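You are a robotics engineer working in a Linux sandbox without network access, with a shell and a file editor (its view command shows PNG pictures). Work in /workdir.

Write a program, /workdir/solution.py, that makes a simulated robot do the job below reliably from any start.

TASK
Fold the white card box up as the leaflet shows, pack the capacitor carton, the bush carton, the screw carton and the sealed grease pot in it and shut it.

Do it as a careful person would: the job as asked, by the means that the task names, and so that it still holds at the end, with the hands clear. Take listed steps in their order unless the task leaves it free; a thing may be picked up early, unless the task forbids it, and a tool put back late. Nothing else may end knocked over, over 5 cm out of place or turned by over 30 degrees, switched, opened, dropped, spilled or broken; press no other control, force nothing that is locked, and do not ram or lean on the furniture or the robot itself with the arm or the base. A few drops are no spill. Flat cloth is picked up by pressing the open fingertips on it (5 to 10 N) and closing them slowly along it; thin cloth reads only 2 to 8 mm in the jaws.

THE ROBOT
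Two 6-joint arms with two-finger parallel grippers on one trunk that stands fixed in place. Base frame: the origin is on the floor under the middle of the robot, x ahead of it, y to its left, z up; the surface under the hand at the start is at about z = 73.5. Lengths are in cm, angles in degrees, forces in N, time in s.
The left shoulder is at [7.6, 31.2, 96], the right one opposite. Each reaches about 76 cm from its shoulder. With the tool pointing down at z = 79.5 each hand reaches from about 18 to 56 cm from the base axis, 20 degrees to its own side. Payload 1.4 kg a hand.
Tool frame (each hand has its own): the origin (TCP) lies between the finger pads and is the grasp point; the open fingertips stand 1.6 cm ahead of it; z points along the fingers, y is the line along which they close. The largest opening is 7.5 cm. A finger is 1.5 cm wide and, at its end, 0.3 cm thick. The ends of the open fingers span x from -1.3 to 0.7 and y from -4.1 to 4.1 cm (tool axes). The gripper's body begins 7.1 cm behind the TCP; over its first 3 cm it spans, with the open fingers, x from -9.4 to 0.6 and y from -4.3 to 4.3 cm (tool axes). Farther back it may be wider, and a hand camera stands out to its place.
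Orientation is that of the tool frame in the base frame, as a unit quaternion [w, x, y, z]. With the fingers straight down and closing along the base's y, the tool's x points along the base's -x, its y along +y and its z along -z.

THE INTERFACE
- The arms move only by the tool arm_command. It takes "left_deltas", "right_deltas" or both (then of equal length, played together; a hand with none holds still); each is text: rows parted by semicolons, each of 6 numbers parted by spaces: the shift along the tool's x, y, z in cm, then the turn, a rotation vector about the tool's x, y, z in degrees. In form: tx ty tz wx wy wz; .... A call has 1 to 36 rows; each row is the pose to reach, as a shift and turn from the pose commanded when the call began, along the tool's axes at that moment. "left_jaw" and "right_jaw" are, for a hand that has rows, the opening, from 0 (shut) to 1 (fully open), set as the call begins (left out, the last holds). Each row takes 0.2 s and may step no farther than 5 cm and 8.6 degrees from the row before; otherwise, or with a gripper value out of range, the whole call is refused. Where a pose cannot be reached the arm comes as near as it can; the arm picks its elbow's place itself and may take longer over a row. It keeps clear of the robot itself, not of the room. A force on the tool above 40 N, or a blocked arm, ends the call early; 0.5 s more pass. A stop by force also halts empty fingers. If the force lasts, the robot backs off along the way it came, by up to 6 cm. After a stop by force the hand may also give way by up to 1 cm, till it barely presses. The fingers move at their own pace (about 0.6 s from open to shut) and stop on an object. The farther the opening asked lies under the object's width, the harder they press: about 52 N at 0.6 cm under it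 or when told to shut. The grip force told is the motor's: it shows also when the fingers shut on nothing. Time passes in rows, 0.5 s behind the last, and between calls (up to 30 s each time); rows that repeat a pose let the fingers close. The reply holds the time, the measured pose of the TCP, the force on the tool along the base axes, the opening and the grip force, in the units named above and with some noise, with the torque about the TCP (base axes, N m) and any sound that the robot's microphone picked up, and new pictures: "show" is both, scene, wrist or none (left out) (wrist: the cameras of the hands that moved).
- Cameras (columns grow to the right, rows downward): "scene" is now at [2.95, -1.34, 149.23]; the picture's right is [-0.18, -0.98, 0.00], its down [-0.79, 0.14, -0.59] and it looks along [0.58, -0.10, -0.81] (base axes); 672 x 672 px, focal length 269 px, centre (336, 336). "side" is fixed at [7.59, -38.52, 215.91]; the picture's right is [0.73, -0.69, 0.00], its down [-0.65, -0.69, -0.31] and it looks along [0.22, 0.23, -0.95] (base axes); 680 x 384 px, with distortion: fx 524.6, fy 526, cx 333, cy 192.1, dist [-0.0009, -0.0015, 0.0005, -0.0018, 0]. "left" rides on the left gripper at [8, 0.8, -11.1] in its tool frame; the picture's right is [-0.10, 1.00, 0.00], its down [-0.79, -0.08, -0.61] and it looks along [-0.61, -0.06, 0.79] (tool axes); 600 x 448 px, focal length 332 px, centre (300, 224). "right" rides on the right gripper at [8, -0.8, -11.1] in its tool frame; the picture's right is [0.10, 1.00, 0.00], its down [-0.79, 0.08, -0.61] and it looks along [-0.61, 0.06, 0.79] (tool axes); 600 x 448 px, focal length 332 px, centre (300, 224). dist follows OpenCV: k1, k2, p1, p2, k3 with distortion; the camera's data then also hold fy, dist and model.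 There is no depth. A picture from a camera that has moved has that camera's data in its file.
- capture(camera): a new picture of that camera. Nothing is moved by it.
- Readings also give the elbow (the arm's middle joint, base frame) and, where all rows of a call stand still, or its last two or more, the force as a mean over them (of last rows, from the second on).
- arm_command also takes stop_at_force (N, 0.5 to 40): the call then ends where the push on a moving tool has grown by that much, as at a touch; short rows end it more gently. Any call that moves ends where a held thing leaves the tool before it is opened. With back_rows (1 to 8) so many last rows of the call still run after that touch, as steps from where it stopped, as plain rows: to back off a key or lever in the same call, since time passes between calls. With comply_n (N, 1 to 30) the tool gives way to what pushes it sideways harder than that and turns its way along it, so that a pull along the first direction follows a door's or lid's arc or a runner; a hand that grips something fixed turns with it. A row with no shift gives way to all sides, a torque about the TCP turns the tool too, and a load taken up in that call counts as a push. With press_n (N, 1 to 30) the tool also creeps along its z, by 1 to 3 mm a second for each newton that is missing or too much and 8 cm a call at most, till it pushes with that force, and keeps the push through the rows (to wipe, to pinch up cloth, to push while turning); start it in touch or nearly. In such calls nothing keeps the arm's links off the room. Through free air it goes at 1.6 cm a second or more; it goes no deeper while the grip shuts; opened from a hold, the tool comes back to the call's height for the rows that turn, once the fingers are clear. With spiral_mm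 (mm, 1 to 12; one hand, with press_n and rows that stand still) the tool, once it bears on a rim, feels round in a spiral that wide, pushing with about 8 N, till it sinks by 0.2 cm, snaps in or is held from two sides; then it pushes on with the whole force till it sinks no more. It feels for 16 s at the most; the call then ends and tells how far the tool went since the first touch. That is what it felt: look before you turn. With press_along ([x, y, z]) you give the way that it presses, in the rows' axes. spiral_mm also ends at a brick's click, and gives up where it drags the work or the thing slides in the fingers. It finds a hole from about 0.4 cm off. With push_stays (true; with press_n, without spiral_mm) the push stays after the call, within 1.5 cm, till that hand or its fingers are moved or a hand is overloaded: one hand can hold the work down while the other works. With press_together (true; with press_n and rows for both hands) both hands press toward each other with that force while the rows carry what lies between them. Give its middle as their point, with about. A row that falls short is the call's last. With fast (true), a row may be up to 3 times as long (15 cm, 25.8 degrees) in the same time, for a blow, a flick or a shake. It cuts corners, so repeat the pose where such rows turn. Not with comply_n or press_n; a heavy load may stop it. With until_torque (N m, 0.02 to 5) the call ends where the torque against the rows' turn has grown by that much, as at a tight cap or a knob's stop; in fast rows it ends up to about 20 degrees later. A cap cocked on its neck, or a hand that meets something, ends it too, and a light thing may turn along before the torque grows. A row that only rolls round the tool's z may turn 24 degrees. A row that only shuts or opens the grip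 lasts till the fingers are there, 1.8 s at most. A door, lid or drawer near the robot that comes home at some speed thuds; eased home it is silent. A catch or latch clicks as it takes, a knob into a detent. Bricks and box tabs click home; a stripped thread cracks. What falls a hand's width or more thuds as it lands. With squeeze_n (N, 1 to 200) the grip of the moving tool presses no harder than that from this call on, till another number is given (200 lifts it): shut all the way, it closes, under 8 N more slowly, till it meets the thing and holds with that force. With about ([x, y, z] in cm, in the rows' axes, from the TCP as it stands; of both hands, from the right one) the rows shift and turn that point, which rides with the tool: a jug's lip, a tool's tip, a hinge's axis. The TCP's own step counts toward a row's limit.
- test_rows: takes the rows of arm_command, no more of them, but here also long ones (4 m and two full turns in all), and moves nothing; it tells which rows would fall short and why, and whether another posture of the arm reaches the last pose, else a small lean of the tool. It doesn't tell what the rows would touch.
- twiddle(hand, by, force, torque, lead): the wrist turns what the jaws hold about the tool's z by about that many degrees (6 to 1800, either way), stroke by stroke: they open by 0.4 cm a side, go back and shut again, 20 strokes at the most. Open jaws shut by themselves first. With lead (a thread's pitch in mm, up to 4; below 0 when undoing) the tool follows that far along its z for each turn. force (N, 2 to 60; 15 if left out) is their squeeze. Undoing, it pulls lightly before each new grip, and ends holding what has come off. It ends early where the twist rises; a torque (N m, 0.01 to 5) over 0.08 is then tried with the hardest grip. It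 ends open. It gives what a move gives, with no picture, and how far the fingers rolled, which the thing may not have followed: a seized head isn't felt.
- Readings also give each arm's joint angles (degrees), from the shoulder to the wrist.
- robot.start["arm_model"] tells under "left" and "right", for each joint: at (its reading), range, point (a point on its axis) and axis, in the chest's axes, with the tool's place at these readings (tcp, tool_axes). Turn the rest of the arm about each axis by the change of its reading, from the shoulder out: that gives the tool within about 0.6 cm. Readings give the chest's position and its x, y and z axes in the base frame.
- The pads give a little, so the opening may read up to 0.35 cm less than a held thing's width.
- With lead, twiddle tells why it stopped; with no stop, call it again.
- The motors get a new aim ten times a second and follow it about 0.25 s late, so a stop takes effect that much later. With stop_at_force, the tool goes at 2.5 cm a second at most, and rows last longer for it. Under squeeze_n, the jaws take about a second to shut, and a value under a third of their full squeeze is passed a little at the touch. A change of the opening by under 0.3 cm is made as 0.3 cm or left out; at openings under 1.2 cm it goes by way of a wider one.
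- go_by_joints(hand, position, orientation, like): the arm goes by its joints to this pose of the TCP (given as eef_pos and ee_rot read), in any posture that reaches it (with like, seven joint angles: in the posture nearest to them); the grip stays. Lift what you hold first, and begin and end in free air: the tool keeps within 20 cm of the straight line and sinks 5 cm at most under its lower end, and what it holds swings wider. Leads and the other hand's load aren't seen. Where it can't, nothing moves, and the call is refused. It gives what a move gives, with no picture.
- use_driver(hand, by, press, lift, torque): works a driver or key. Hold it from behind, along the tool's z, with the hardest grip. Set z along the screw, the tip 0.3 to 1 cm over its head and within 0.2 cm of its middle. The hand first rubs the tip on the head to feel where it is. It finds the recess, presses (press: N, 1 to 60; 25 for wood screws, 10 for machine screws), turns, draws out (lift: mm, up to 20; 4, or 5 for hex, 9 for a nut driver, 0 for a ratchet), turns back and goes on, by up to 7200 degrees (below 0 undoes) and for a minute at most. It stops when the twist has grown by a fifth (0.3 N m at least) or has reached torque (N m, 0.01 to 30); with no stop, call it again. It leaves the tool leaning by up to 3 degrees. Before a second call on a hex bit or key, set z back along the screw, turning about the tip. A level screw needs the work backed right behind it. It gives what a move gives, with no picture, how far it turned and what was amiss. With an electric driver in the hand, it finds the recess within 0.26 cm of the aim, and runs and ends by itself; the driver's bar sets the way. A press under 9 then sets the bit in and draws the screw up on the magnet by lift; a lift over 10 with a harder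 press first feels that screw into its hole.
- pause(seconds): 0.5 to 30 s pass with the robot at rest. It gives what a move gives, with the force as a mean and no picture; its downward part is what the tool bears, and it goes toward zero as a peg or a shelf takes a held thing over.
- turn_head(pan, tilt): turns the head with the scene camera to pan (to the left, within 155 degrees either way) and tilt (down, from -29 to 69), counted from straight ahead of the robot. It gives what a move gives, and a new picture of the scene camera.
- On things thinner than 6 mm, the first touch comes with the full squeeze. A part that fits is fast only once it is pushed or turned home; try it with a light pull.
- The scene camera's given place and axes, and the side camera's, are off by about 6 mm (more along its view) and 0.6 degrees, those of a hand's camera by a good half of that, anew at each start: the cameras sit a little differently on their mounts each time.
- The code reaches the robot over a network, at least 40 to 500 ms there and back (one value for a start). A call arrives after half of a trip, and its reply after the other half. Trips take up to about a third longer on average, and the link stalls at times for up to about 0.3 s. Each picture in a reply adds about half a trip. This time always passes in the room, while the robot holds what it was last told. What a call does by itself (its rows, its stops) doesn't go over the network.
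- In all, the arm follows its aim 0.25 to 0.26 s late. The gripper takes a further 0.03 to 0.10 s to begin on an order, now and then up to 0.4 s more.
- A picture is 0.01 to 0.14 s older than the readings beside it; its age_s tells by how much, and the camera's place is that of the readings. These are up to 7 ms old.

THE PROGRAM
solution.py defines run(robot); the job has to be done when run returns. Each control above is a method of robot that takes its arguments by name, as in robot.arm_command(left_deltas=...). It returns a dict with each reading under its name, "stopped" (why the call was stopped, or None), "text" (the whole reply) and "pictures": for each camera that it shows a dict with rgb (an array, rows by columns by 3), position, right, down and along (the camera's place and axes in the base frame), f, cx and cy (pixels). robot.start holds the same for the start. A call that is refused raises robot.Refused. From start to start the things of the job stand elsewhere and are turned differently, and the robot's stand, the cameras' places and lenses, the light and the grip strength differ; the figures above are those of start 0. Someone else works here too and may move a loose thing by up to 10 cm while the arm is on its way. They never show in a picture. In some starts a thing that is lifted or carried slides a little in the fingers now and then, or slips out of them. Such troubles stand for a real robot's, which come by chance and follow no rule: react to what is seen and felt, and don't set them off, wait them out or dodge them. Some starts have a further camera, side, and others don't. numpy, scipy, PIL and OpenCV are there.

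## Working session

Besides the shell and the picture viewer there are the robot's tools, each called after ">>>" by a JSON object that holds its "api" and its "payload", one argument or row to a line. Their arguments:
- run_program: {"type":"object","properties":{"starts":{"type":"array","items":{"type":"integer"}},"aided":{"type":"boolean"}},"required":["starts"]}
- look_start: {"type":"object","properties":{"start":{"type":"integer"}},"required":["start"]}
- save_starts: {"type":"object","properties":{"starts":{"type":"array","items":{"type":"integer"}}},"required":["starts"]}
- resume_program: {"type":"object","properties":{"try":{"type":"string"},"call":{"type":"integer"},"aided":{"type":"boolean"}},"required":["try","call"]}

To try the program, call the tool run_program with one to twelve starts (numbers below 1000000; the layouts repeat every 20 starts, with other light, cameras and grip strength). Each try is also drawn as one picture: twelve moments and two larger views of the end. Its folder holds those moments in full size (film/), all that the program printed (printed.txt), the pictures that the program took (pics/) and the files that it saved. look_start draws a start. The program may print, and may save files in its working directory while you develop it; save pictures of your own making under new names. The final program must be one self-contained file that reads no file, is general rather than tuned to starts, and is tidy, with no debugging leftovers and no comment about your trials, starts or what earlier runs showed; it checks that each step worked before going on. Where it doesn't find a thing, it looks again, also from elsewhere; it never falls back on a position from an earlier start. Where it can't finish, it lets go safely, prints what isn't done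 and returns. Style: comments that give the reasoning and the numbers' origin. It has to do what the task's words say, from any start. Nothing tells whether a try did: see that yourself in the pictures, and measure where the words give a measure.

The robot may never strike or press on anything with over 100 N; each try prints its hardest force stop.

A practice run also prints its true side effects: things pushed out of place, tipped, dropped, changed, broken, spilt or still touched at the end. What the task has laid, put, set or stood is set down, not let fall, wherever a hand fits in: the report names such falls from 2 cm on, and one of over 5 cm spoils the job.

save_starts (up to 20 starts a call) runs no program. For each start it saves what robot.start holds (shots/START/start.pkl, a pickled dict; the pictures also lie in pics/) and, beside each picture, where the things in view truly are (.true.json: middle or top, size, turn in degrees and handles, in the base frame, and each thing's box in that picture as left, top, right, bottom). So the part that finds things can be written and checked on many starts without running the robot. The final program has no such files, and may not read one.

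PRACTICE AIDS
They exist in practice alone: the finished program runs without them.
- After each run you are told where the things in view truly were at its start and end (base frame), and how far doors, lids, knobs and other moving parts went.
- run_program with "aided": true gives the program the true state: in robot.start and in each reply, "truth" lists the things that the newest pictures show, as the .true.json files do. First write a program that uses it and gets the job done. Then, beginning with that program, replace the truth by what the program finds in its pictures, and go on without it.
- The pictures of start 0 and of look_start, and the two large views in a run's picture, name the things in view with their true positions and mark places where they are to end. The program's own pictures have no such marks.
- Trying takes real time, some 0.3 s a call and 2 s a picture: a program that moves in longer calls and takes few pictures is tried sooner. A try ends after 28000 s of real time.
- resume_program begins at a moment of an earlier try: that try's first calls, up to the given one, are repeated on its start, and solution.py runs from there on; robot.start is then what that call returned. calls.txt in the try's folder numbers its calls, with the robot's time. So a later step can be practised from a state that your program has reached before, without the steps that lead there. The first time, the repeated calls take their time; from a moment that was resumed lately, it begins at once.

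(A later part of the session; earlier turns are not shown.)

```bash
cd /workdir; cat src/e_cell.py
```

```text
# ---------------------------------------------------------------------------------------------------------------------
# The robot and what it knows
# ---------------------------------------------------------------------------------------------------------------------

# The estimate: the box's x, y and yaw, the creases' angles, and for each arm the errors of its joint readings, the turn
# of its camera on the mount, and the shift of the arm as a whole.
BOX, FOLDS = slice(0, 3), slice(3, 17)
JOINTS = {'left': slice(17, 23), 'right': slice(26, 32)}
MOUNT = {'left': slice(23, 26), 'right': slice(32, 35)}
STAND = {'left': slice(35, 38), 'right': slice(38, 41)}
UNKNOWNS = 41
CM_PER_N = .03                                              # how far the arm gives along the fingers


class Pose:
    """Where the point between the fingertips is to be (box frame), and the force with which the hand is to push at a point."""

    def __init__(self, tip, R, push=V(0, 0, 0), at=None):
        self.tip, self.R, self.push, self.at = tip, R, push, tip if at is None else at


def first_covariance():
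    """The hands are turned by 2 to 6 degrees from their readings, mostly in the wrist, yet in the middle of their range
    the fingertips are off by millimetres only. So each arm gets the shift that makes up for its joints' errors there."""
    P = np.eye(UNKNOWNS) * .05 ** 2
    for hand in HANDS:
        middle = V(42, ARM_BASE[hand][1], TABLE + 15)
        effects = np.zeros((UNKNOWNS, 6))
        effects[JOINTS[hand]] = np.eye(6)
        effects[STAND[hand]] = -np.radians(levers(arm(hand, middle, frame(-Z, -X)), middle)).T
        P += effects * V(.5, .6, 1, 3.2, 2, 2.3) ** 2 @ effects.T
        P[STAND[hand], STAND[hand]] += np.eye(3) * .2 ** 2
        P[MOUNT[hand], MOUNT[hand]] += np.eye(3) * .35 ** 2
    return P


class Cell:
    """Keeps the estimate x with its covariance P, and moves the hands by it."""

    def __init__(self, robot):
        self.robot, self.last = robot, robot.start
        self.aim = {hand: self.reading(hand) for hand in HANDS}        # the commanded poses, from which rows are counted
        self.x, self.P = np.zeros(UNKNOWNS), first_covariance()
        self.shift = {hand: np.zeros(3) for hand in HANDS}             # of each camera on its hand
        self.calibrated = dict.fromkeys(HANDS, False)
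        self.clicks, self.laden, self.table = 0, None, None

    def call(self, name, **arguments):
        try:
            reply = getattr(self.robot, name)(**arguments)
        except self.robot.Refused as refusal:
            raise Trouble('the robot refused a call: %s' % refusal)
        if 'left_eef_pos' in reply:
            self.last = reply
        self.clicks += sum(line.count('click') for line in reply['text'].split('\n') if line.startswith('heard'))
        return reply

    # The card

    def box(self, x=None):
        x = self.x if x is None else x
        return V(x[0], x[1], TABLE), rot(Z, x[2])

    def world(self, pose):
        origin, B = self.box()
        return origin + B @ pose.tip, B @ pose.R

    def local(self, tip, R):
        origin, B = self.box()
        return Pose(B.T @ (tip - origin), B.T @ R)

    def angles(self):
        return dict(zip(HINGES, self.x[FOLDS]))

    def fold(self, name):
        return self.angles()[name]

    def spread(self, name):
        return np.sqrt(np.diag(self.P)[FOLDS][HINGES.index(name)])

    def expect(self, name, angle, spread):
        """Sets a crease to what the work on it should have made of it."""
        k = FOLDS.start + HINGES.index(name)
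        self.x[k], self.P[k], self.P[:, k] = angle, 0, 0
        self.P[k, k] = spread ** 2

    def loosen(self, cm, degrees, folds=0):
        """Allows for the box having shifted and turned, and for its raised panels having moved."""
        self.P[BOX, BOX] += np.diag(V(cm, cm, degrees) ** 2)
        self.P[FOLDS, FOLDS] += np.diag((folds * (abs(self.x[FOLDS]) > 3)) ** 2.)

    # The hands

    def reading(self, hand):
        w, x, y, z = self.last[hand + '_ee_rot']
        R = Rotation.from_quat([x, y, z, w]).as_matrix()
        return V(*self.last[hand + '_eef_pos']) + R @ TIP, R

    def pose(self, hand):
        """The hand's true pose in the box frame."""
        tip, R = self.reading(hand)
        tip, R = bent(arm(hand, tip, R), tip, R, self.x[JOINTS[hand]])
        return self.local(tip + self.x[STAND[hand]], R)

    def gap(self, hand):
        return self.last[hand + '_opening']

    def force(self, hand):
        return self.box()[1].T @ V(*self.last[hand + '_ft_force'])

    def command(self, hand, pose):
        """What the readings have to be asked for, so that the hand stands at the pose and pushes as it says."""
        tip, R = self.world(pose)
        tip, B = tip - self.x[STAND[hand]], self.box()[1]
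        chain = arm(hand, tip, R)
        torques = levers(chain, tip + B @ (pose.at - pose.tip)) @ B @ pose.push / 100
        return bent(chain, tip, R, np.degrees(torques / STIFFNESS) - self.x[JOINTS[hand]])

    def margin(self, hand, pose):
        """The joints' stops limit the true pose, and the robot's own check limits the commanded one."""
        return min(margin(hand, *self.world(pose)), margin(hand, *self.command(hand, pose)))

    def eased(self, hand, pose, room=6):
        """The pose leant toward or away from the arm's base by no more than it takes to leave the joints so much room."""
        across = np.cross(Z, (pose.tip - self.local(ARM_BASE[hand], pose.R).tip) * (1, 1, 0))
        options = []
        for lean in sorted(range(-40, 41, 4), key=abs):
            leant = Pose(pose.tip, rot(across, lean) @ pose.R)
            options.append((self.margin(hand, leant), leant))
            if options[-1][0] >= room:
                break
        return max(options, key=lambda option: option[0])[1]

    def upright(self, hand, tip, roll=0):
        """The pose at a point with the fingers as nearly straight down as the arm allows and the last joint at roll."""
        at = self.world(Pose(tip, np.eye(3)))[0]
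        return self.eased(hand, self.local(at, rolled(hand, at, -Z, roll)))

    def settle(self, hand):
        """In free air the arm rests within 2 mm of its aim, so more than that is what a stop has left over."""
        (t0, R0), (t1, R1) = self.aim[hand], self.reading(hand)
        if np.linalg.norm(t1 - t0) > .3 or np.linalg.norm(turn_between(R0, R1)) > .9:
            self.aim[hand] = t1, R1

    # Moving

    def drive(self, hand, targets, step=3, swing=7, gap=None, holding=False, **options):
        """Straight moves through targets given as readings, in rows of at most step cm and swing degrees. Tells whether
        the hand went all the way. A panel that slides out of the jaws stops a call too, but ends the move only if holding."""
        rows = [self.aim[hand]]
        for to_tip, to_R in targets:
            tip, R = rows[-1]
            w = turn_between(R, to_R)
            count = int(max(np.linalg.norm(to_tip - tip) / step, np.linalg.norm(w) / swing)) + 1
            rows += [(tip + (to_tip - tip) * f, R @ turn(w * f)) for f in np.arange(1, count + 1) / count]
        if gap is not None:
            options[hand + '_jaw'] = float(np.clip(gap / OPEN, 0, 1))
        for first in range(0, len(rows) - 1, 36):
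            part = rows[first:first + 37]
            tip, R = part[0]
            options[hand + '_deltas'] = '; '.join(
                ' '.join('%.3f' % v for v in (*(R.T @ (t - Q @ TIP - tip) + TIP), *turn_between(R, Q))) for t, Q in part[1:])
            reply = self.call('arm_command', **options)
            self.aim[hand] = part[-1]
            if reply['stopped']:
                self.aim[hand] = self.reading(hand)
                slid = re.search(r'row (\d+).*left the tool', reply['stopped'])
                return bool(slid) and not holding and self.drive(
                    hand, rows[first + int(slid[1]):], 1.01 * step, 1.01 * swing, holding=True, **options)
            if 'out of reach' in reply['text']:
                self.aim[hand] = where_cut_short(part, reply['text']) or self.reading(hand)
                return False
        return True

    def move(self, hand, *poses, **options):
        return self.drive(hand, [self.command(hand, pose) for pose in poses], **options)

    def follow(self, hand, pose, push, gap=None, load=1):
        """One step against a springy load. The wrist gives by 1 cm for 2.5 N, so its lag tells the push for the next step."""
        self.move(hand, *[Pose(pose.tip, pose.R, push)] * 2, gap=gap, step=1)
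        return np.clip(push + 2 * load * (pose.tip - self.pose(hand).tip), -14, 14)

    def skyline(self, start, end):
        """How high the fingertips have to be to pass over the card. The open hand is 10 cm wide there and wider above."""
        origin, B = self.box()
        points = card_points(self.angles()) @ B.T + origin
        aside = np.linalg.norm((points - np.linspace(start, end, 20)[:, None])[..., :2], axis=2).min(0)
        return (1.15 * (points[:, 2] - TABLE) + .6 - .8 * np.maximum(aside - 5, 0)).max()

    def route(self, hand, goal, height):
        """Up, across with the last joint kept within its range, and down. On the way the hand leans as its reach demands."""
        (t0, R0), (t1, R1) = self.world(self.pose(hand)), self.world(goal)
        level = TABLE + max(height, self.skyline(t0, t1))
        a, b = (V(t[0], t[1], max(t[2], level)) for t in (t0, t1))
        roll0, roll1 = arm(hand, t0, R0)[0][5], arm(hand, t1, R1)[0][5]
        way = [(t, R0) for t in np.linspace(t0, a, int((a[2] - t0[2]) / 3) + 2)[1:]]
        count = int(max(np.linalg.norm(b - a) / 6, abs(roll1 - roll0) / 20)) + 1
        for f in np.arange(1, count) / count:
            t = a + (b - a) * f
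            way.append((t, rolled(hand, t, unit(R0[:, 2] * (1 - f) + R1[:, 2] * f), roll0 + (roll1 - roll0) * f)))
        return [self.eased(hand, self.local(t, R)) for t, R in way + [(b, R1)]] + [goal]

    def travel(self, hand, goal, height=14, **options):
        """Goes from free air to free air, at least so high over the table."""
        self.settle(hand)
        for _ in range(3):
            done = self.move(hand, *self.route(hand, goal, height), **options)
            self.settle(hand)
            if options.get('holding') and (self.gap(hand) < 1.2 or 'left the tool' in (self.last['stopped'] or '')):
                raise Trouble('the %s hand has lost what it held' % hand)
            if done or np.linalg.norm(self.pose(hand).tip - goal.tip) < 1.5:
                return
            if self.last['stopped']:
                break
        raise Trouble('the %s hand cannot get to where it is needed' % hand)

    # Looking

    def picture(self, camera):
        return Picture(self.call('capture', camera=camera)['pictures'][camera])

    def lens(self, hand, pic):
        """The hand camera's place, from the fingertips, and its axes, both in tool axes."""
        tip, R = self.reading(hand)
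        return R.T @ (pic.pos - tip) + self.shift[hand], R.T @ pic.axes

    def camera(self, name, pic):
        """A camera's true place and axes in the base frame."""
        if name not in HANDS:
            return pic.pos, pic.axes
        (tip, R), (eye, axes) = self.world(self.pose(name)), self.lens(name, pic)
        return tip + R @ eye, R @ turn(self.x[MOUNT[name]]) @ axes

    def find_fingers(self, hand, pic):
        """Corrects the camera's place on the hand by where it sees the corners of the open fingertips."""
        eye, axes = self.lens(hand, pic)
        corners = [V(.7, side * (self.gap(hand) / 2 + .08), 1.3) - TIP - eye for side in (-1, 1)]
        pixels = [find_tip(pic, pic.pixels(corner @ axes)) for corner in corners]
        if any(pixel is None for pixel in pixels):
            return False
        rays = [unit(axes @ V(*((pixel - pic.c) / pic.f), 1)) for pixel in pixels]
        across = [np.eye(3) - np.outer(ray, ray) for ray in rays]
        shift = np.linalg.solve(sum(across) + .005 * np.eye(3), sum(A @ corner for A, corner in zip(across, corners)))
        if np.linalg.norm(shift) > 1.5:                     # the mount is off by half a centimetre at the most
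            return False
        self.shift[hand] = self.shift[hand] + shift
        return True

    def hide_fingers(self, hand, pic):
        """Leaves out the fingers, the gripper's body and a thing that it holds."""
        eye, axes = self.lens(hand, pic)
        half = self.gap(hand) / 2
        solids = [[(x, side * (half + y), z) for z, flare, thick in pair for x in (flare, .7) for y in (0, thick)]
                  for side in (-1, 1) for pair in zip(FINGER, FINGER[1:])]
        solids.append([(x, y, z) for x in (-9.4, .7) for y in (-6, 6) for z in (-6.8, -12)])
        if self.laden == hand:
            solids.append([(x, y, z) for x in (-3.2, 3.2) for y in (-half, half) for z in (-.7, 2.7)])
        for solid in solids:
            pic.hide((np.array(solid) - TIP - eye) @ axes)

    def match(self, hand, pic):
        """Fits the estimate to a picture of the hand's camera. Each joint also gets a little play that holds for this picture only."""
        (tip, R), (eye, axes) = self.reading(hand), self.lens(hand, pic)
        chain, L = arm(hand, tip, R), np.linalg.cholesky(self.P + 1e-9 * np.eye(UNKNOWNS))

        def scene(z):
            x = self.x + L @ z[6:]
            origin, B = self.box(x)
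            t, Q = bent(chain, tip, R, x[JOINTS[hand]] + V(.15, .15, .2, .3, .3, .3) * z[:6])
            return B.T @ (t + x[STAND[hand]] + Q @ eye - origin), B.T @ Q @ turn(x[MOUNT[hand]]) @ axes, dict(zip(HINGES, x[FOLDS]))

        z, C, seen = fit_edges(pic, scene, 6 + UNKNOWNS)
        good, due = np.sum(list(seen.values()), 0)
        self.views[good] = scene(z) #D
        return dict(x=self.x + L @ z[6:], P=L @ C[6:, 6:] @ L.T, seen=seen, good=good, share=good / max(due, 55))

    def look(self, hand, fold=None, guesses=(), pic=None):
        """Updates the estimate from a picture, and tells whether the card, and that fold, showed clearly. Where the edges
        aren't as expected, the card may have slid, or the fold may be near one of the guesses."""
        def shows(result):
            return fold is None or result['seen'][fold][0] >= max(8, .45 * result['seen'][fold][1])

        self.settle(hand)
        pic = pic or self.picture(hand)
        self.hide_fingers(hand, pic)
        self.views = {} #D
        best, before = self.match(hand, pic), (self.x.copy(), self.P.copy())
        self.loosen(2.5, 6, 5)
        for guess in (None, None, *guesses):
            if best['share'] > .75 and shows(best):
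                break
            if guess is not None:
                self.expect(fold, guess, 10)
            other = self.match(hand, pic)
            if other['good'] + 30 * shows(other) > 1.05 * best['good'] + 30 * shows(best):
                best = other
        found = best['share'] > .55                         # a right fit finds 70 to 95 % of the edge points, a wrong one under half
        self.x, self.P = (best['x'], best['P']) if found else before
        self.seen = best['seen']; self.share = best['share']; self.debug(pic, self.views[best['good']]) #D
        return found and shows(best) and (fold is None or self.spread(fold) < 3.5)

    def recognise(self, hand, folds, states):
        """Takes that one of several states of some creases which explains a new picture best, and returns the picture."""
        pic = self.picture(hand)
        self.hide_fingers(hand, pic)
        self.loosen(.5, 1.5)
        fits = []
        for state in states:
            for fold, angle in zip(folds, state):
                self.expect(fold, angle, 5)
            fits.append(self.match(hand, pic))
        best = max(fits, key=lambda fit: fit['good'] * fit['share'])
        self.x, self.P = best['x'], best['P']
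        self.seen = best['seen']; self.debug(pic, self.views[best['good']]) #D
        print(self.n, 'recognise', ['%d %.2f' % (fit['good'], fit['share']) for fit in fits], self.state()) #D
        return pic


def where_cut_short(rows, text):
    """A row that is out of reach ends its call, and the command stays as far before that row's end as the reply says."""
    short = re.search(r'out of reach.*?row (\d+).*?short by ([\d.]+) cm and ([\d.]+) deg', text)
    if not short or not 0 < int(short[1]) < len(rows):
        return None
    (t0, R0), (t1, R1) = rows[int(short[1]) - 1], rows[int(short[1])]
    w = turn_between(R0, R1)
    missing = max(float(short[2]) / max(np.linalg.norm(t1 - t0), .1), float(short[3]) / max(np.linalg.norm(w), .1))
    done = max(1 - missing, 0)
    return t0 + done * (t1 - t0), R0 @ turn(done * w)
```

```bash
cd /workdir; cat src/f_place.py src/g_pinch.py
```

```text
# ---------------------------------------------------------------------------------------------------------------------
# Finding the card and bringing it to where the arms can work on it
# ---------------------------------------------------------------------------------------------------------------------

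def park(cell, hand):
    """Takes a hand out of the other's way and out of the head camera's view of the table."""
    origin, B = cell.box()
    tip = V(28, -48 * SIDE[hand], TABLE + 24)
    if np.linalg.norm(cell.reading(hand)[0] - tip) > 8:
        cell.travel(hand, cell.upright(hand, B.T @ (tip - origin)), height=20)


def survey(cell):
    """Finds the card, as it is folded now, and what stands round it. Glare on the table may spoil one of the views."""
    for hand in HANDS:
        park(cell, hand)
    yaws = cell.x[2] + np.arange(-80, 81, 5) if cell.table else np.arange(0, 360, 5)
    views = []
    for pan, tilt in ((-10, 60), (-25, 52), (8, 68)):
        table = TableMap(Picture(cell.call('turn_head', pan=pan, tilt=tilt)['pictures']['scene']))
        views.append((*table.find_card(cell.angles(), yaws), table))
        if views[-1][1] > .7:
            break
    box, contrast, table = max(views, key=lambda view: view[1])
    if contrast < .45:
        raise Trouble('the box is nowhere to be seen')
    table.find_room(cell.angles(), box)
    print(cell.n, 'survey', box, contrast, 'edge', table.edge) #D
    cell.table, cell.x[BOX] = table, box
    cell.P[BOX], cell.P[:, BOX] = 0, 0
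    cell.loosen(1.2, 2)


def relocate(cell, hand):
    """Looks at the box from higher up and, if it has been moved far, searches the table for it."""
    park(cell, 'left' if hand == 'right' else 'right')
    cell.loosen(1.5, 4)
    for attempt, roll in enumerate((0, 0, 45)):
        cell.travel(hand, cell.upright(hand, V(3, 0, 14), roll))
        if cell.look(hand):
            return
        if attempt == 0:
            survey(cell)
    raise Trouble('the box does not look as it should')


def approach(cell, hand, pose, **options):
    """Goes to pose(), which lies in free air, and checks from there that the box is where it is thought to be.
    If too little of it shows from there, a look from higher up has to do."""
    checked = False
    for _ in range(4):
        cell.travel(hand, pose(), **options)
        before = cell.pose(hand).tip
        cell.loosen(.25, .7)
        if not cell.look(hand) and not checked:
            print(cell.n, 'approach: look failed', cell.state()) #D
            relocate(cell, hand)
            checked = True
        elif np.linalg.norm(cell.pose(hand).tip - before) < 1.5:
            return
    raise Trouble('the box is not where the cameras expect it')


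def measure(cell, fold, expected, hand='right'):
    """Measures a fold after work on it: from where the hand is and, if that isn't clear, from up to three more places."""
    cell.expect(fold, expected, 10)
    cell.loosen(.5, 1.5)
    n = cell.n #D
    for roll in (None, 0, 50, -30):
        if roll == -30:
            relocate(cell, hand)
        if roll is not None:
            middle = panel_corners(cell.angles())[NAMES.index(fold)].mean(0)
            cell.travel(hand, cell.upright(hand, middle * (.8, 1, 0) + Z * 10, roll), height=10, gap=OPEN)
            cell.expect(fold, cell.fold(fold), 10)
        if cell.look(hand, fold, range(0, 101, 20)):
            break
    print(cell.n, fold, 'ok +%d' % (cell.n - n), cell.seen[fold], '%.1f' % cell.spread(fold), cell.state(fold)) #D


def let_go(cell):
    """Takes the load off both hands, opens them a little and draws them out along the fingers."""
    for hand in HANDS:
        tip, R = cell.reading(hand)
        if tip[2] < TABLE + 20:
            cell.drive(hand, [(tip, R)] * 3 + [(tip - 6 * R[:, 2], R)], gap=cell.gap(hand) + 2, step=1.5, squeeze_n=30)
            cell.settle(hand)


def calibrate(cell, hand):
    """Finds the hand camera's place from the fingertips, seen against the white card, and then the arm's errors."""
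    for attempt, roll in enumerate((0, 40, -40, 20)):
        if cell.calibrated[hand]:
            return
        cell.travel(hand, cell.upright(hand, V(4, 2 if hand == 'right' else -6, 10 - attempt), roll), gap=OPEN)
        pic = cell.picture(hand)
        cell.calibrated[hand] = cell.find_fingers(hand, pic)
        if not cell.look(hand, pic=pic):
            relocate(cell, hand)
        print(cell.n, 'cal', hand, cell.calibrated[hand], cell.shift[hand], cell.x[JOINTS[hand]], cell.state()) #D


def press(cell, hand, pose, force):
    """Lowers the fingertips on the card till they read that force, 5 N of which are the joints' friction. The height
    is known to 2 mm only, so the pose is corrected by the reading and returned."""
    cell.move(hand, Pose(pose.tip, pose.R, -Z * 4), Pose(pose.tip, pose.R, -Z * (force - 5)), step=.6)
    for _ in range(4):
        error = force - (40 if cell.last['stopped'] else cell.force(hand)[2])       # the robot stops at 40 N and backs off
        if abs(error) < 4 or 'out of reach' in cell.last['text']:
            break
        pose = Pose(pose.tip - Z * np.clip(error * CM_PER_N, -.4, .4), pose.R)
        cell.move(hand, Pose(pose.tip, pose.R, -Z * (force - 5)))
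    return pose


def drag(cell, goal, hand='right'):
    """Slides the flat card under the fingertips, which hold it better than the table does. This cannot turn it."""
    pose = cell.upright(hand, Z * T)
    cell.travel(hand, Pose(pose.tip + 2 * Z, pose.R), height=10, gap=0)
    pose = press(cell, hand, pose, 14)
    start = cell.pose(hand).tip
    way = cell.box()[1].T @ V(*(goal - cell.x[BOX])[:2], 0)
    push = unit(way) * 3
    for f in np.r_[np.linspace(0, 1, int(np.linalg.norm(way) / 4) + 2)[1:], 1, 1]:
        tip = V(*(start + f * way)[:2], pose.tip[2])
        push = cell.follow(hand, Pose(tip, pose.R), V(*push[:2], -9), load=.6)
        pose = Pose(tip - Z * np.clip((14 - cell.force(hand)[2]) * .02, -.3, .3), pose.R)
        if f == 1 and np.linalg.norm((cell.pose(hand).tip - start - way)[:2]) < .6:
            break
    end = cell.pose(hand).tip
    cell.move(hand, Pose(V(*end[:2], pose.tip[2]), pose.R, -Z * 6), Pose(end + 3 * Z, pose.R), step=1)
    cell.x[:2] += (cell.box()[1] @ (end - start))[:2]
    cell.loosen(1, 4)


def wall_grip(wall, angle, side, slant, height=0):
    """A pose in which a hand takes a standing side wall by the middle of its edge, the fingertips 3.2 cm from its crease."""
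    crease, out, _ = CREASES[wall]
    axis = np.cross(out, Z)
    up = rot(axis, angle) @ out
    return Pose(crease - Z * T / 2 + up * (3.2 + height), frame(-up + slant * axis, side * axis))


def best_wall_grip(cell, hand, walls, boxes):
    """The grip, on one of these walls with their angles, that stays within reach for all these poses of the box."""
    def room(choice):
        grips = [wall_grip(*choice, height) for height in (0, 4.5)]
        rooms = [margin(hand, origin + B @ grip.tip, B @ grip.R) for origin, B in map(cell.box, boxes) for grip in grips]
        return min(*rooms, 18) - 7 * abs(choice[3])

    best = max([(*wall, side, slant) for wall in walls for side in (1, -1) for slant in (0, -.3, .3, -.5, .5)], key=room)
    print(cell.n, 'wall grip', best, 'room %.0f' % room(best)) #D
    return best


def carry(cell, goal, hand='right'):
    """Takes a standing side wall and slides the card by it."""
    walls = [(wall, cell.fold(wall)) for wall in ('far', 'near') if cell.fold(wall) > 55]
    choice = best_wall_grip(cell, hand, walls, [cell.x, goal])
    grip, above = wall_grip(*choice), wall_grip(*choice, 4.5)
    approach(cell, hand, lambda: above, height=9, gap=4, squeeze_n=20)
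    start = cell.x[BOX].copy()
    error = V(*(goal - start)[:2], wrap(goal[2] - start[2]))
    cell.move(hand, grip, step=1.5)
    cell.move(hand, *[grip] * 4, gap=0)
    way = []
    for f, lift in ((0, .5), (.5, .5), (1, .5), (1, 0)):
        cell.x[BOX] = start + f * error
        way.append(cell.command(hand, Pose(grip.tip + Z * lift, grip.R)))
    if not cell.drive(hand, way, step=1.5, swing=4):        # the card has come only as far as the hand has
        there = cell.pose(hand)
        w = turn_between(grip.R, there.R) @ grip.R[2]
        cell.x[BOX] += (*(cell.box()[1] @ (there.tip - rot(Z, w) @ grip.tip))[:2], w)
    cell.move(hand, *[grip] * 4, above, gap=3, step=1.5)
    cell.loosen(.5, 1.5)
    cell.expect(choice[0], choice[1], 3)


def is_standing(cell):
    return max(cell.fold('far'), cell.fold('near')) > 55


def free_spot(cell, wish, work, borne):
    """The pose nearest to the wish at which the card and the points where the fingers will work are 2 cm clear of the board
    and the leaflet, and at which the table bears the floor panel and the points where they will press."""
    points = np.vstack([card_points(cell.angles())[:, :2], *work])
    borne = np.vstack([(6.5, -5), (6.5, 5), *borne])
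    xy = np.stack(np.meshgrid(np.arange(-12, 8, .5), np.arange(-10, 8, .5)), -1).reshape(-1, 2)
    spots = []
    for turned in range(-15, 16, 3) if is_standing(cell) else [0]:
        B = rot(Z, wish[2] + turned)[:2, :2]
        at = wish[:2] + xy[:, None]
        cramped = np.maximum(2 - cell.table.room_at(at + points @ B.T), 0)
        overhang = np.maximum(cell.table.edge - (at + borne @ B.T)[..., 0].min(1), 0)
        cost = (xy ** 2) @ (1, .5) + (turned / 3) ** 2 + 20 * cramped.max(1) + 10 * (cramped == 2).sum(1) + 30 * overhang ** 2
        spots.append((cost.min(), *(wish + (*xy[cost.argmin()], turned))))
    return V(*min(spots)[1:])


def place(cell, wish, work=(), borne=(), slack=1):
    """Brings the card to where the arms can do the next steps."""
    for attempt in range(3):
        if not is_standing(cell):
            wish = V(*wish[:2], cell.x[2])
        goal = free_spot(cell, wish, work, borne)
        goal[2] = cell.x[2] + wrap(goal[2] - cell.x[2])
        print(cell.n, 'place', goal, 'off', goal - cell.x[BOX]) #D
        if np.all(abs(goal - cell.x[BOX]) < V(1, 1.5, 3) * (slack + attempt)):
            return
        (carry if is_standing(cell) else drag)(cell, goal)
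        approach(cell, 'right', lambda: cell.upright('right', V(4, 2, 12)), height=10, gap=OPEN)


# ---------------------------------------------------------------------------------------------------------------------
# Creasing a panel that lies on the table
# ---------------------------------------------------------------------------------------------------------------------

LEAN = 36                                                   # degrees: the most that the wrist can lean at every crease
PRESS = 22                                                  # N on the inner fingertip: its friction holds the card in place


def spring_back(peak):
    """The angle at which a crease rests after it was bent to peak. It is elastic up to 15 degrees and keeps 60 % of the rest."""
    return max(0, .6 * (peak - 15))


class Pinch:
    """Folds a panel with one hand. The inner fingertip presses the card down beside the crease, and the outer finger
    pushes the panel's edge toward it, while the hand leans over and the jaws shut. As the jaws span only 7.5 cm,
    the panel is raised in several strokes, each with the inner finger farther from the crease."""

    def __init__(self, cell, hand, name):
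        self.cell, self.hand, self.name, self.box = cell, hand, name, cell.x[BOX].copy()
        self.crease, self.out, self.length = CREASES[name]
        self.axis = np.cross(self.out, Z)
        self.inside, self.sink = 2, 0                       # the inner finger's distance from the crease; the height's correction
        options = []
        for side in (1, -1):
            for slant in range(-20, 31, 5):                 # along the crease the hand is free to lean as the joints like it
                self.R = frame(-Z - side * np.tan(np.radians(slant)) * self.axis, side * self.axis)
                options.append((min(self.room(), 20) - .3 * abs(slant - 10), self.R))
        self.R = max(options, key=lambda option: option[0])[1]
        print(cell.n, 'pinch', name, 'room %.0f' % max(o[0] for o in options)) #D

    def room(self):
        return min(self.cell.margin(self.hand, self.pose(lean, gap, PRESS)) for lean, gap in ((0, OPEN), (LEAN, 6), (LEAN, 2)))

    def has_moved(self):
        return np.any(abs(self.cell.x[BOX] - self.box) > (4, 4, 15))

    def has_drifted(self):
        """Each stroke shifts the card by up to 1 cm, which may take the crease out of reach or off the table."""
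        return self.has_moved() or self.room() < 4 or self.cell.world(Pose(self.crease, self.R))[0][0] < self.cell.table.edge

    def pose(self, lean, gap, press=0, height=0):
        """The hand's pose about the inner fingertip, which is 0.3 cm thick."""
        at = self.crease - self.out * (self.inside + .3) + Z * (height - self.sink * press / PRESS)
        Q = rot(self.axis, lean)
        return Pose(at + Q @ self.out * (gap / 2 + .3), Q @ self.R, -press * (Z + .25 * self.out), at)

    def move(self, *poses, **options):
        done = self.cell.move(self.hand, *poses, **options)
        if 'force' in (self.cell.last['stopped'] or ''):
            self.sink -= 10 * CM_PER_N
        return done

    def share(self):
        """From the wrist's torque: 0 with all of the load on the inner finger, 1 with all of it on the outer one."""
        cell, hand = self.cell, self.hand
        torque = cell.box()[1].T @ V(*cell.last[hand + '_wrist_torque']) @ self.axis
        return .5 + 100 * torque / max(cell.force(hand)[2], 8) / cell.gap(hand)

    def shortfall(self):
        """On the way down the joints' friction adds about 5 N to the reading."""
        return PRESS + 5 - self.cell.force(self.hand)[2]

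    def press(self, gap):
        self.sink = 0
        self.move(*[self.pose(0, gap, 0, 1.5)] * 2, gap=gap)
        self.move(self.pose(0, gap, 5), self.pose(0, gap, PRESS), step=.6)
        for _ in range(4):
            if abs(self.shortfall()) < 3:
                break
            self.sink += np.clip(self.shortfall() * CM_PER_N, -.4, .4)
            self.move(self.pose(0, gap, PRESS))

    def release(self, lean, peak):
        """Lets the panel come back slowly, and ends where the camera sees its edge from the side."""
        way = [self.pose(lean, gap, 8) for gap in np.linspace(self.cell.gap(self.hand), OPEN, 4)]
        way += [self.pose(lean, OPEN, 0, 3.5), self.pose(0, OPEN, 0, 7)]
        if not 25 < spring_back(peak) < 60:
            way.append(Pose(self.crease - 8 * self.out + 7 * Z, self.R))
        self.move(*way, gap=OPEN)

    def first_stroke(self, squeeze):
        """A flat panel offers only its cut edge, T high. With both fingertips down, the outer one on the table, the jaws
        take hold of that edge, and leaning the hand lifts it."""
        self.inside = 1.0
        gap, level = min(self.inside + self.length + .7, OPEN), 0
        self.press(gap)
        for _ in range(5):
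            if self.share() > .35 or self.shortfall() < -7:
                break
            level -= .9
            self.move(self.pose(level, gap, PRESS))
        print(self.cell.n, 'level %.1f share %.2f short %.0f sink %.2f' % (level, self.share(), self.shortfall(), self.sink)) #D
        self.sink += min(self.shortfall() + 3, 0) * CM_PER_N
        self.inside, gap = self.inside - .4, gap - .7       # both fingers slide in as the jaws shut
        self.move(*[self.pose(level, gap, PRESS)] * 4, gap=gap - 1.3, squeeze_n=squeeze)
        gap = self.cell.gap(self.hand)
        self.move(self.pose(level + LEAN / 2, gap - .1, PRESS), self.pose(level + LEAN + 2, gap - .4, PRESS), swing=5)
        self.release(LEAN, LEAN)
        return LEAN

    def path(self, angle, rise):
        """Lean and gap with the panel at that angle and its edge so far up the outer finger. Past 90 + LEAN degrees
        it is the outer fingertip that bears on the panel."""
        if angle >= 90 + LEAN:
            return LEAN, (self.inside * sin(angle) + T / 2 * (1 + cos(angle))) / sin(angle - LEAN)
        edge = V(self.inside + self.length * cos(angle) + T / 2 * sin(angle), self.length * sin(angle) - T / 2 * (1 + cos(angle)))
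        reach = np.linalg.norm(edge)
        return np.degrees(np.arctan2(edge[1], edge[0]) - np.arcsin(min(1, rise / reach))), np.sqrt(max(reach ** 2 - rise ** 2, 0))

    def stroke(self, goal):
        """Folds a raised panel as far toward the goal as the lean allows, and returns that angle."""
        start, length = self.cell.fold(self.name), self.length
        self.inside = min(OPEN - (.8 if start < 50 else 1.1) - length * cos(start), length + .5)
        rise = min(length * sin(start) - T, length - self.inside * sin(LEAN))
        end = start                                         # past 130 degrees the panel has to pass the inner finger
        while end < goal and self.path(end + 2, rise)[0] < LEAN + 1.5 and (end < 130 or self.inside > length - 1):
            end += 2
        lean, gap = self.path(start, rise)
        self.press(OPEN)
        self.move(*[self.pose(lean, gap, PRESS)] * 3, gap=gap - .5, squeeze_n=15)
        upright = min(end, 90 + LEAN)
        angles = np.r_[np.linspace(start, upright, int((upright - start) / 25) + 2), np.arange(end, 128, -8)[::-1]]
        for a, b in zip(angles, angles[1:]):
            way = [self.path(angle, rise) for angle in np.linspace(a, b, 4)[1:]]
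            lean, gap = way[-1]
            if b > 128:
                self.sink += np.clip(self.shortfall() * .025, -.2, .25)
            slack, squeeze = (.5, 15) if b < 110 else (.3, 25)     # the jaws lead, so that the edge stays on the finger
            if not self.move(*[self.pose(*step, PRESS) for step in way], gap=gap - slack, squeeze_n=squeeze):
                end = b
                break
        self.release(lean, end)
        return end


def pinch_up(cell, name, enough, goal, spot, hand='right'):
    """Bends a panel toward the goal, stroke by stroke, till it is seen to rest at enough degrees."""
    crease, out, length = CREASES[name]
    outside = [(crease + out * (length + 2) + np.cross(out, Z) * aside)[:2] for aside in (-4, 0, 4)]
    pinch, squeeze = None, 20
    for stroke in range(12):
        if cell.fold(name) >= enough:
            return
        if pinch is None or pinch.has_drifted():
            place(cell, spot, outside, [(crease + 2 * out)[:2]], slack=1 if pinch else 1.5)
            pinch = Pinch(cell, hand, name)
            approach(cell, hand, lambda: pinch.pose(0, OPEN, 0, 7), height=9, gap=OPEN)
            if pinch.has_moved():
                continue
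        else:
            cell.travel(hand, pinch.pose(0, OPEN, 0, 7), height=7, gap=OPEN)
        angle = cell.fold(name)
        if angle < 7:
            peak, squeeze = pinch.first_stroke(squeeze), min(squeeze + 4, 28)
        else:
            peak = pinch.stroke(goal)
        if name == 'inner':                                 # the two creases beside it take up some of the bend
            peak -= 10
            cell.expect('top', 2, 2)
            cell.expect('front', 0, 1)
        measure(cell, name, max(angle, spring_back(peak)))
    raise Trouble('the %s panel does not stay up' % name)
```

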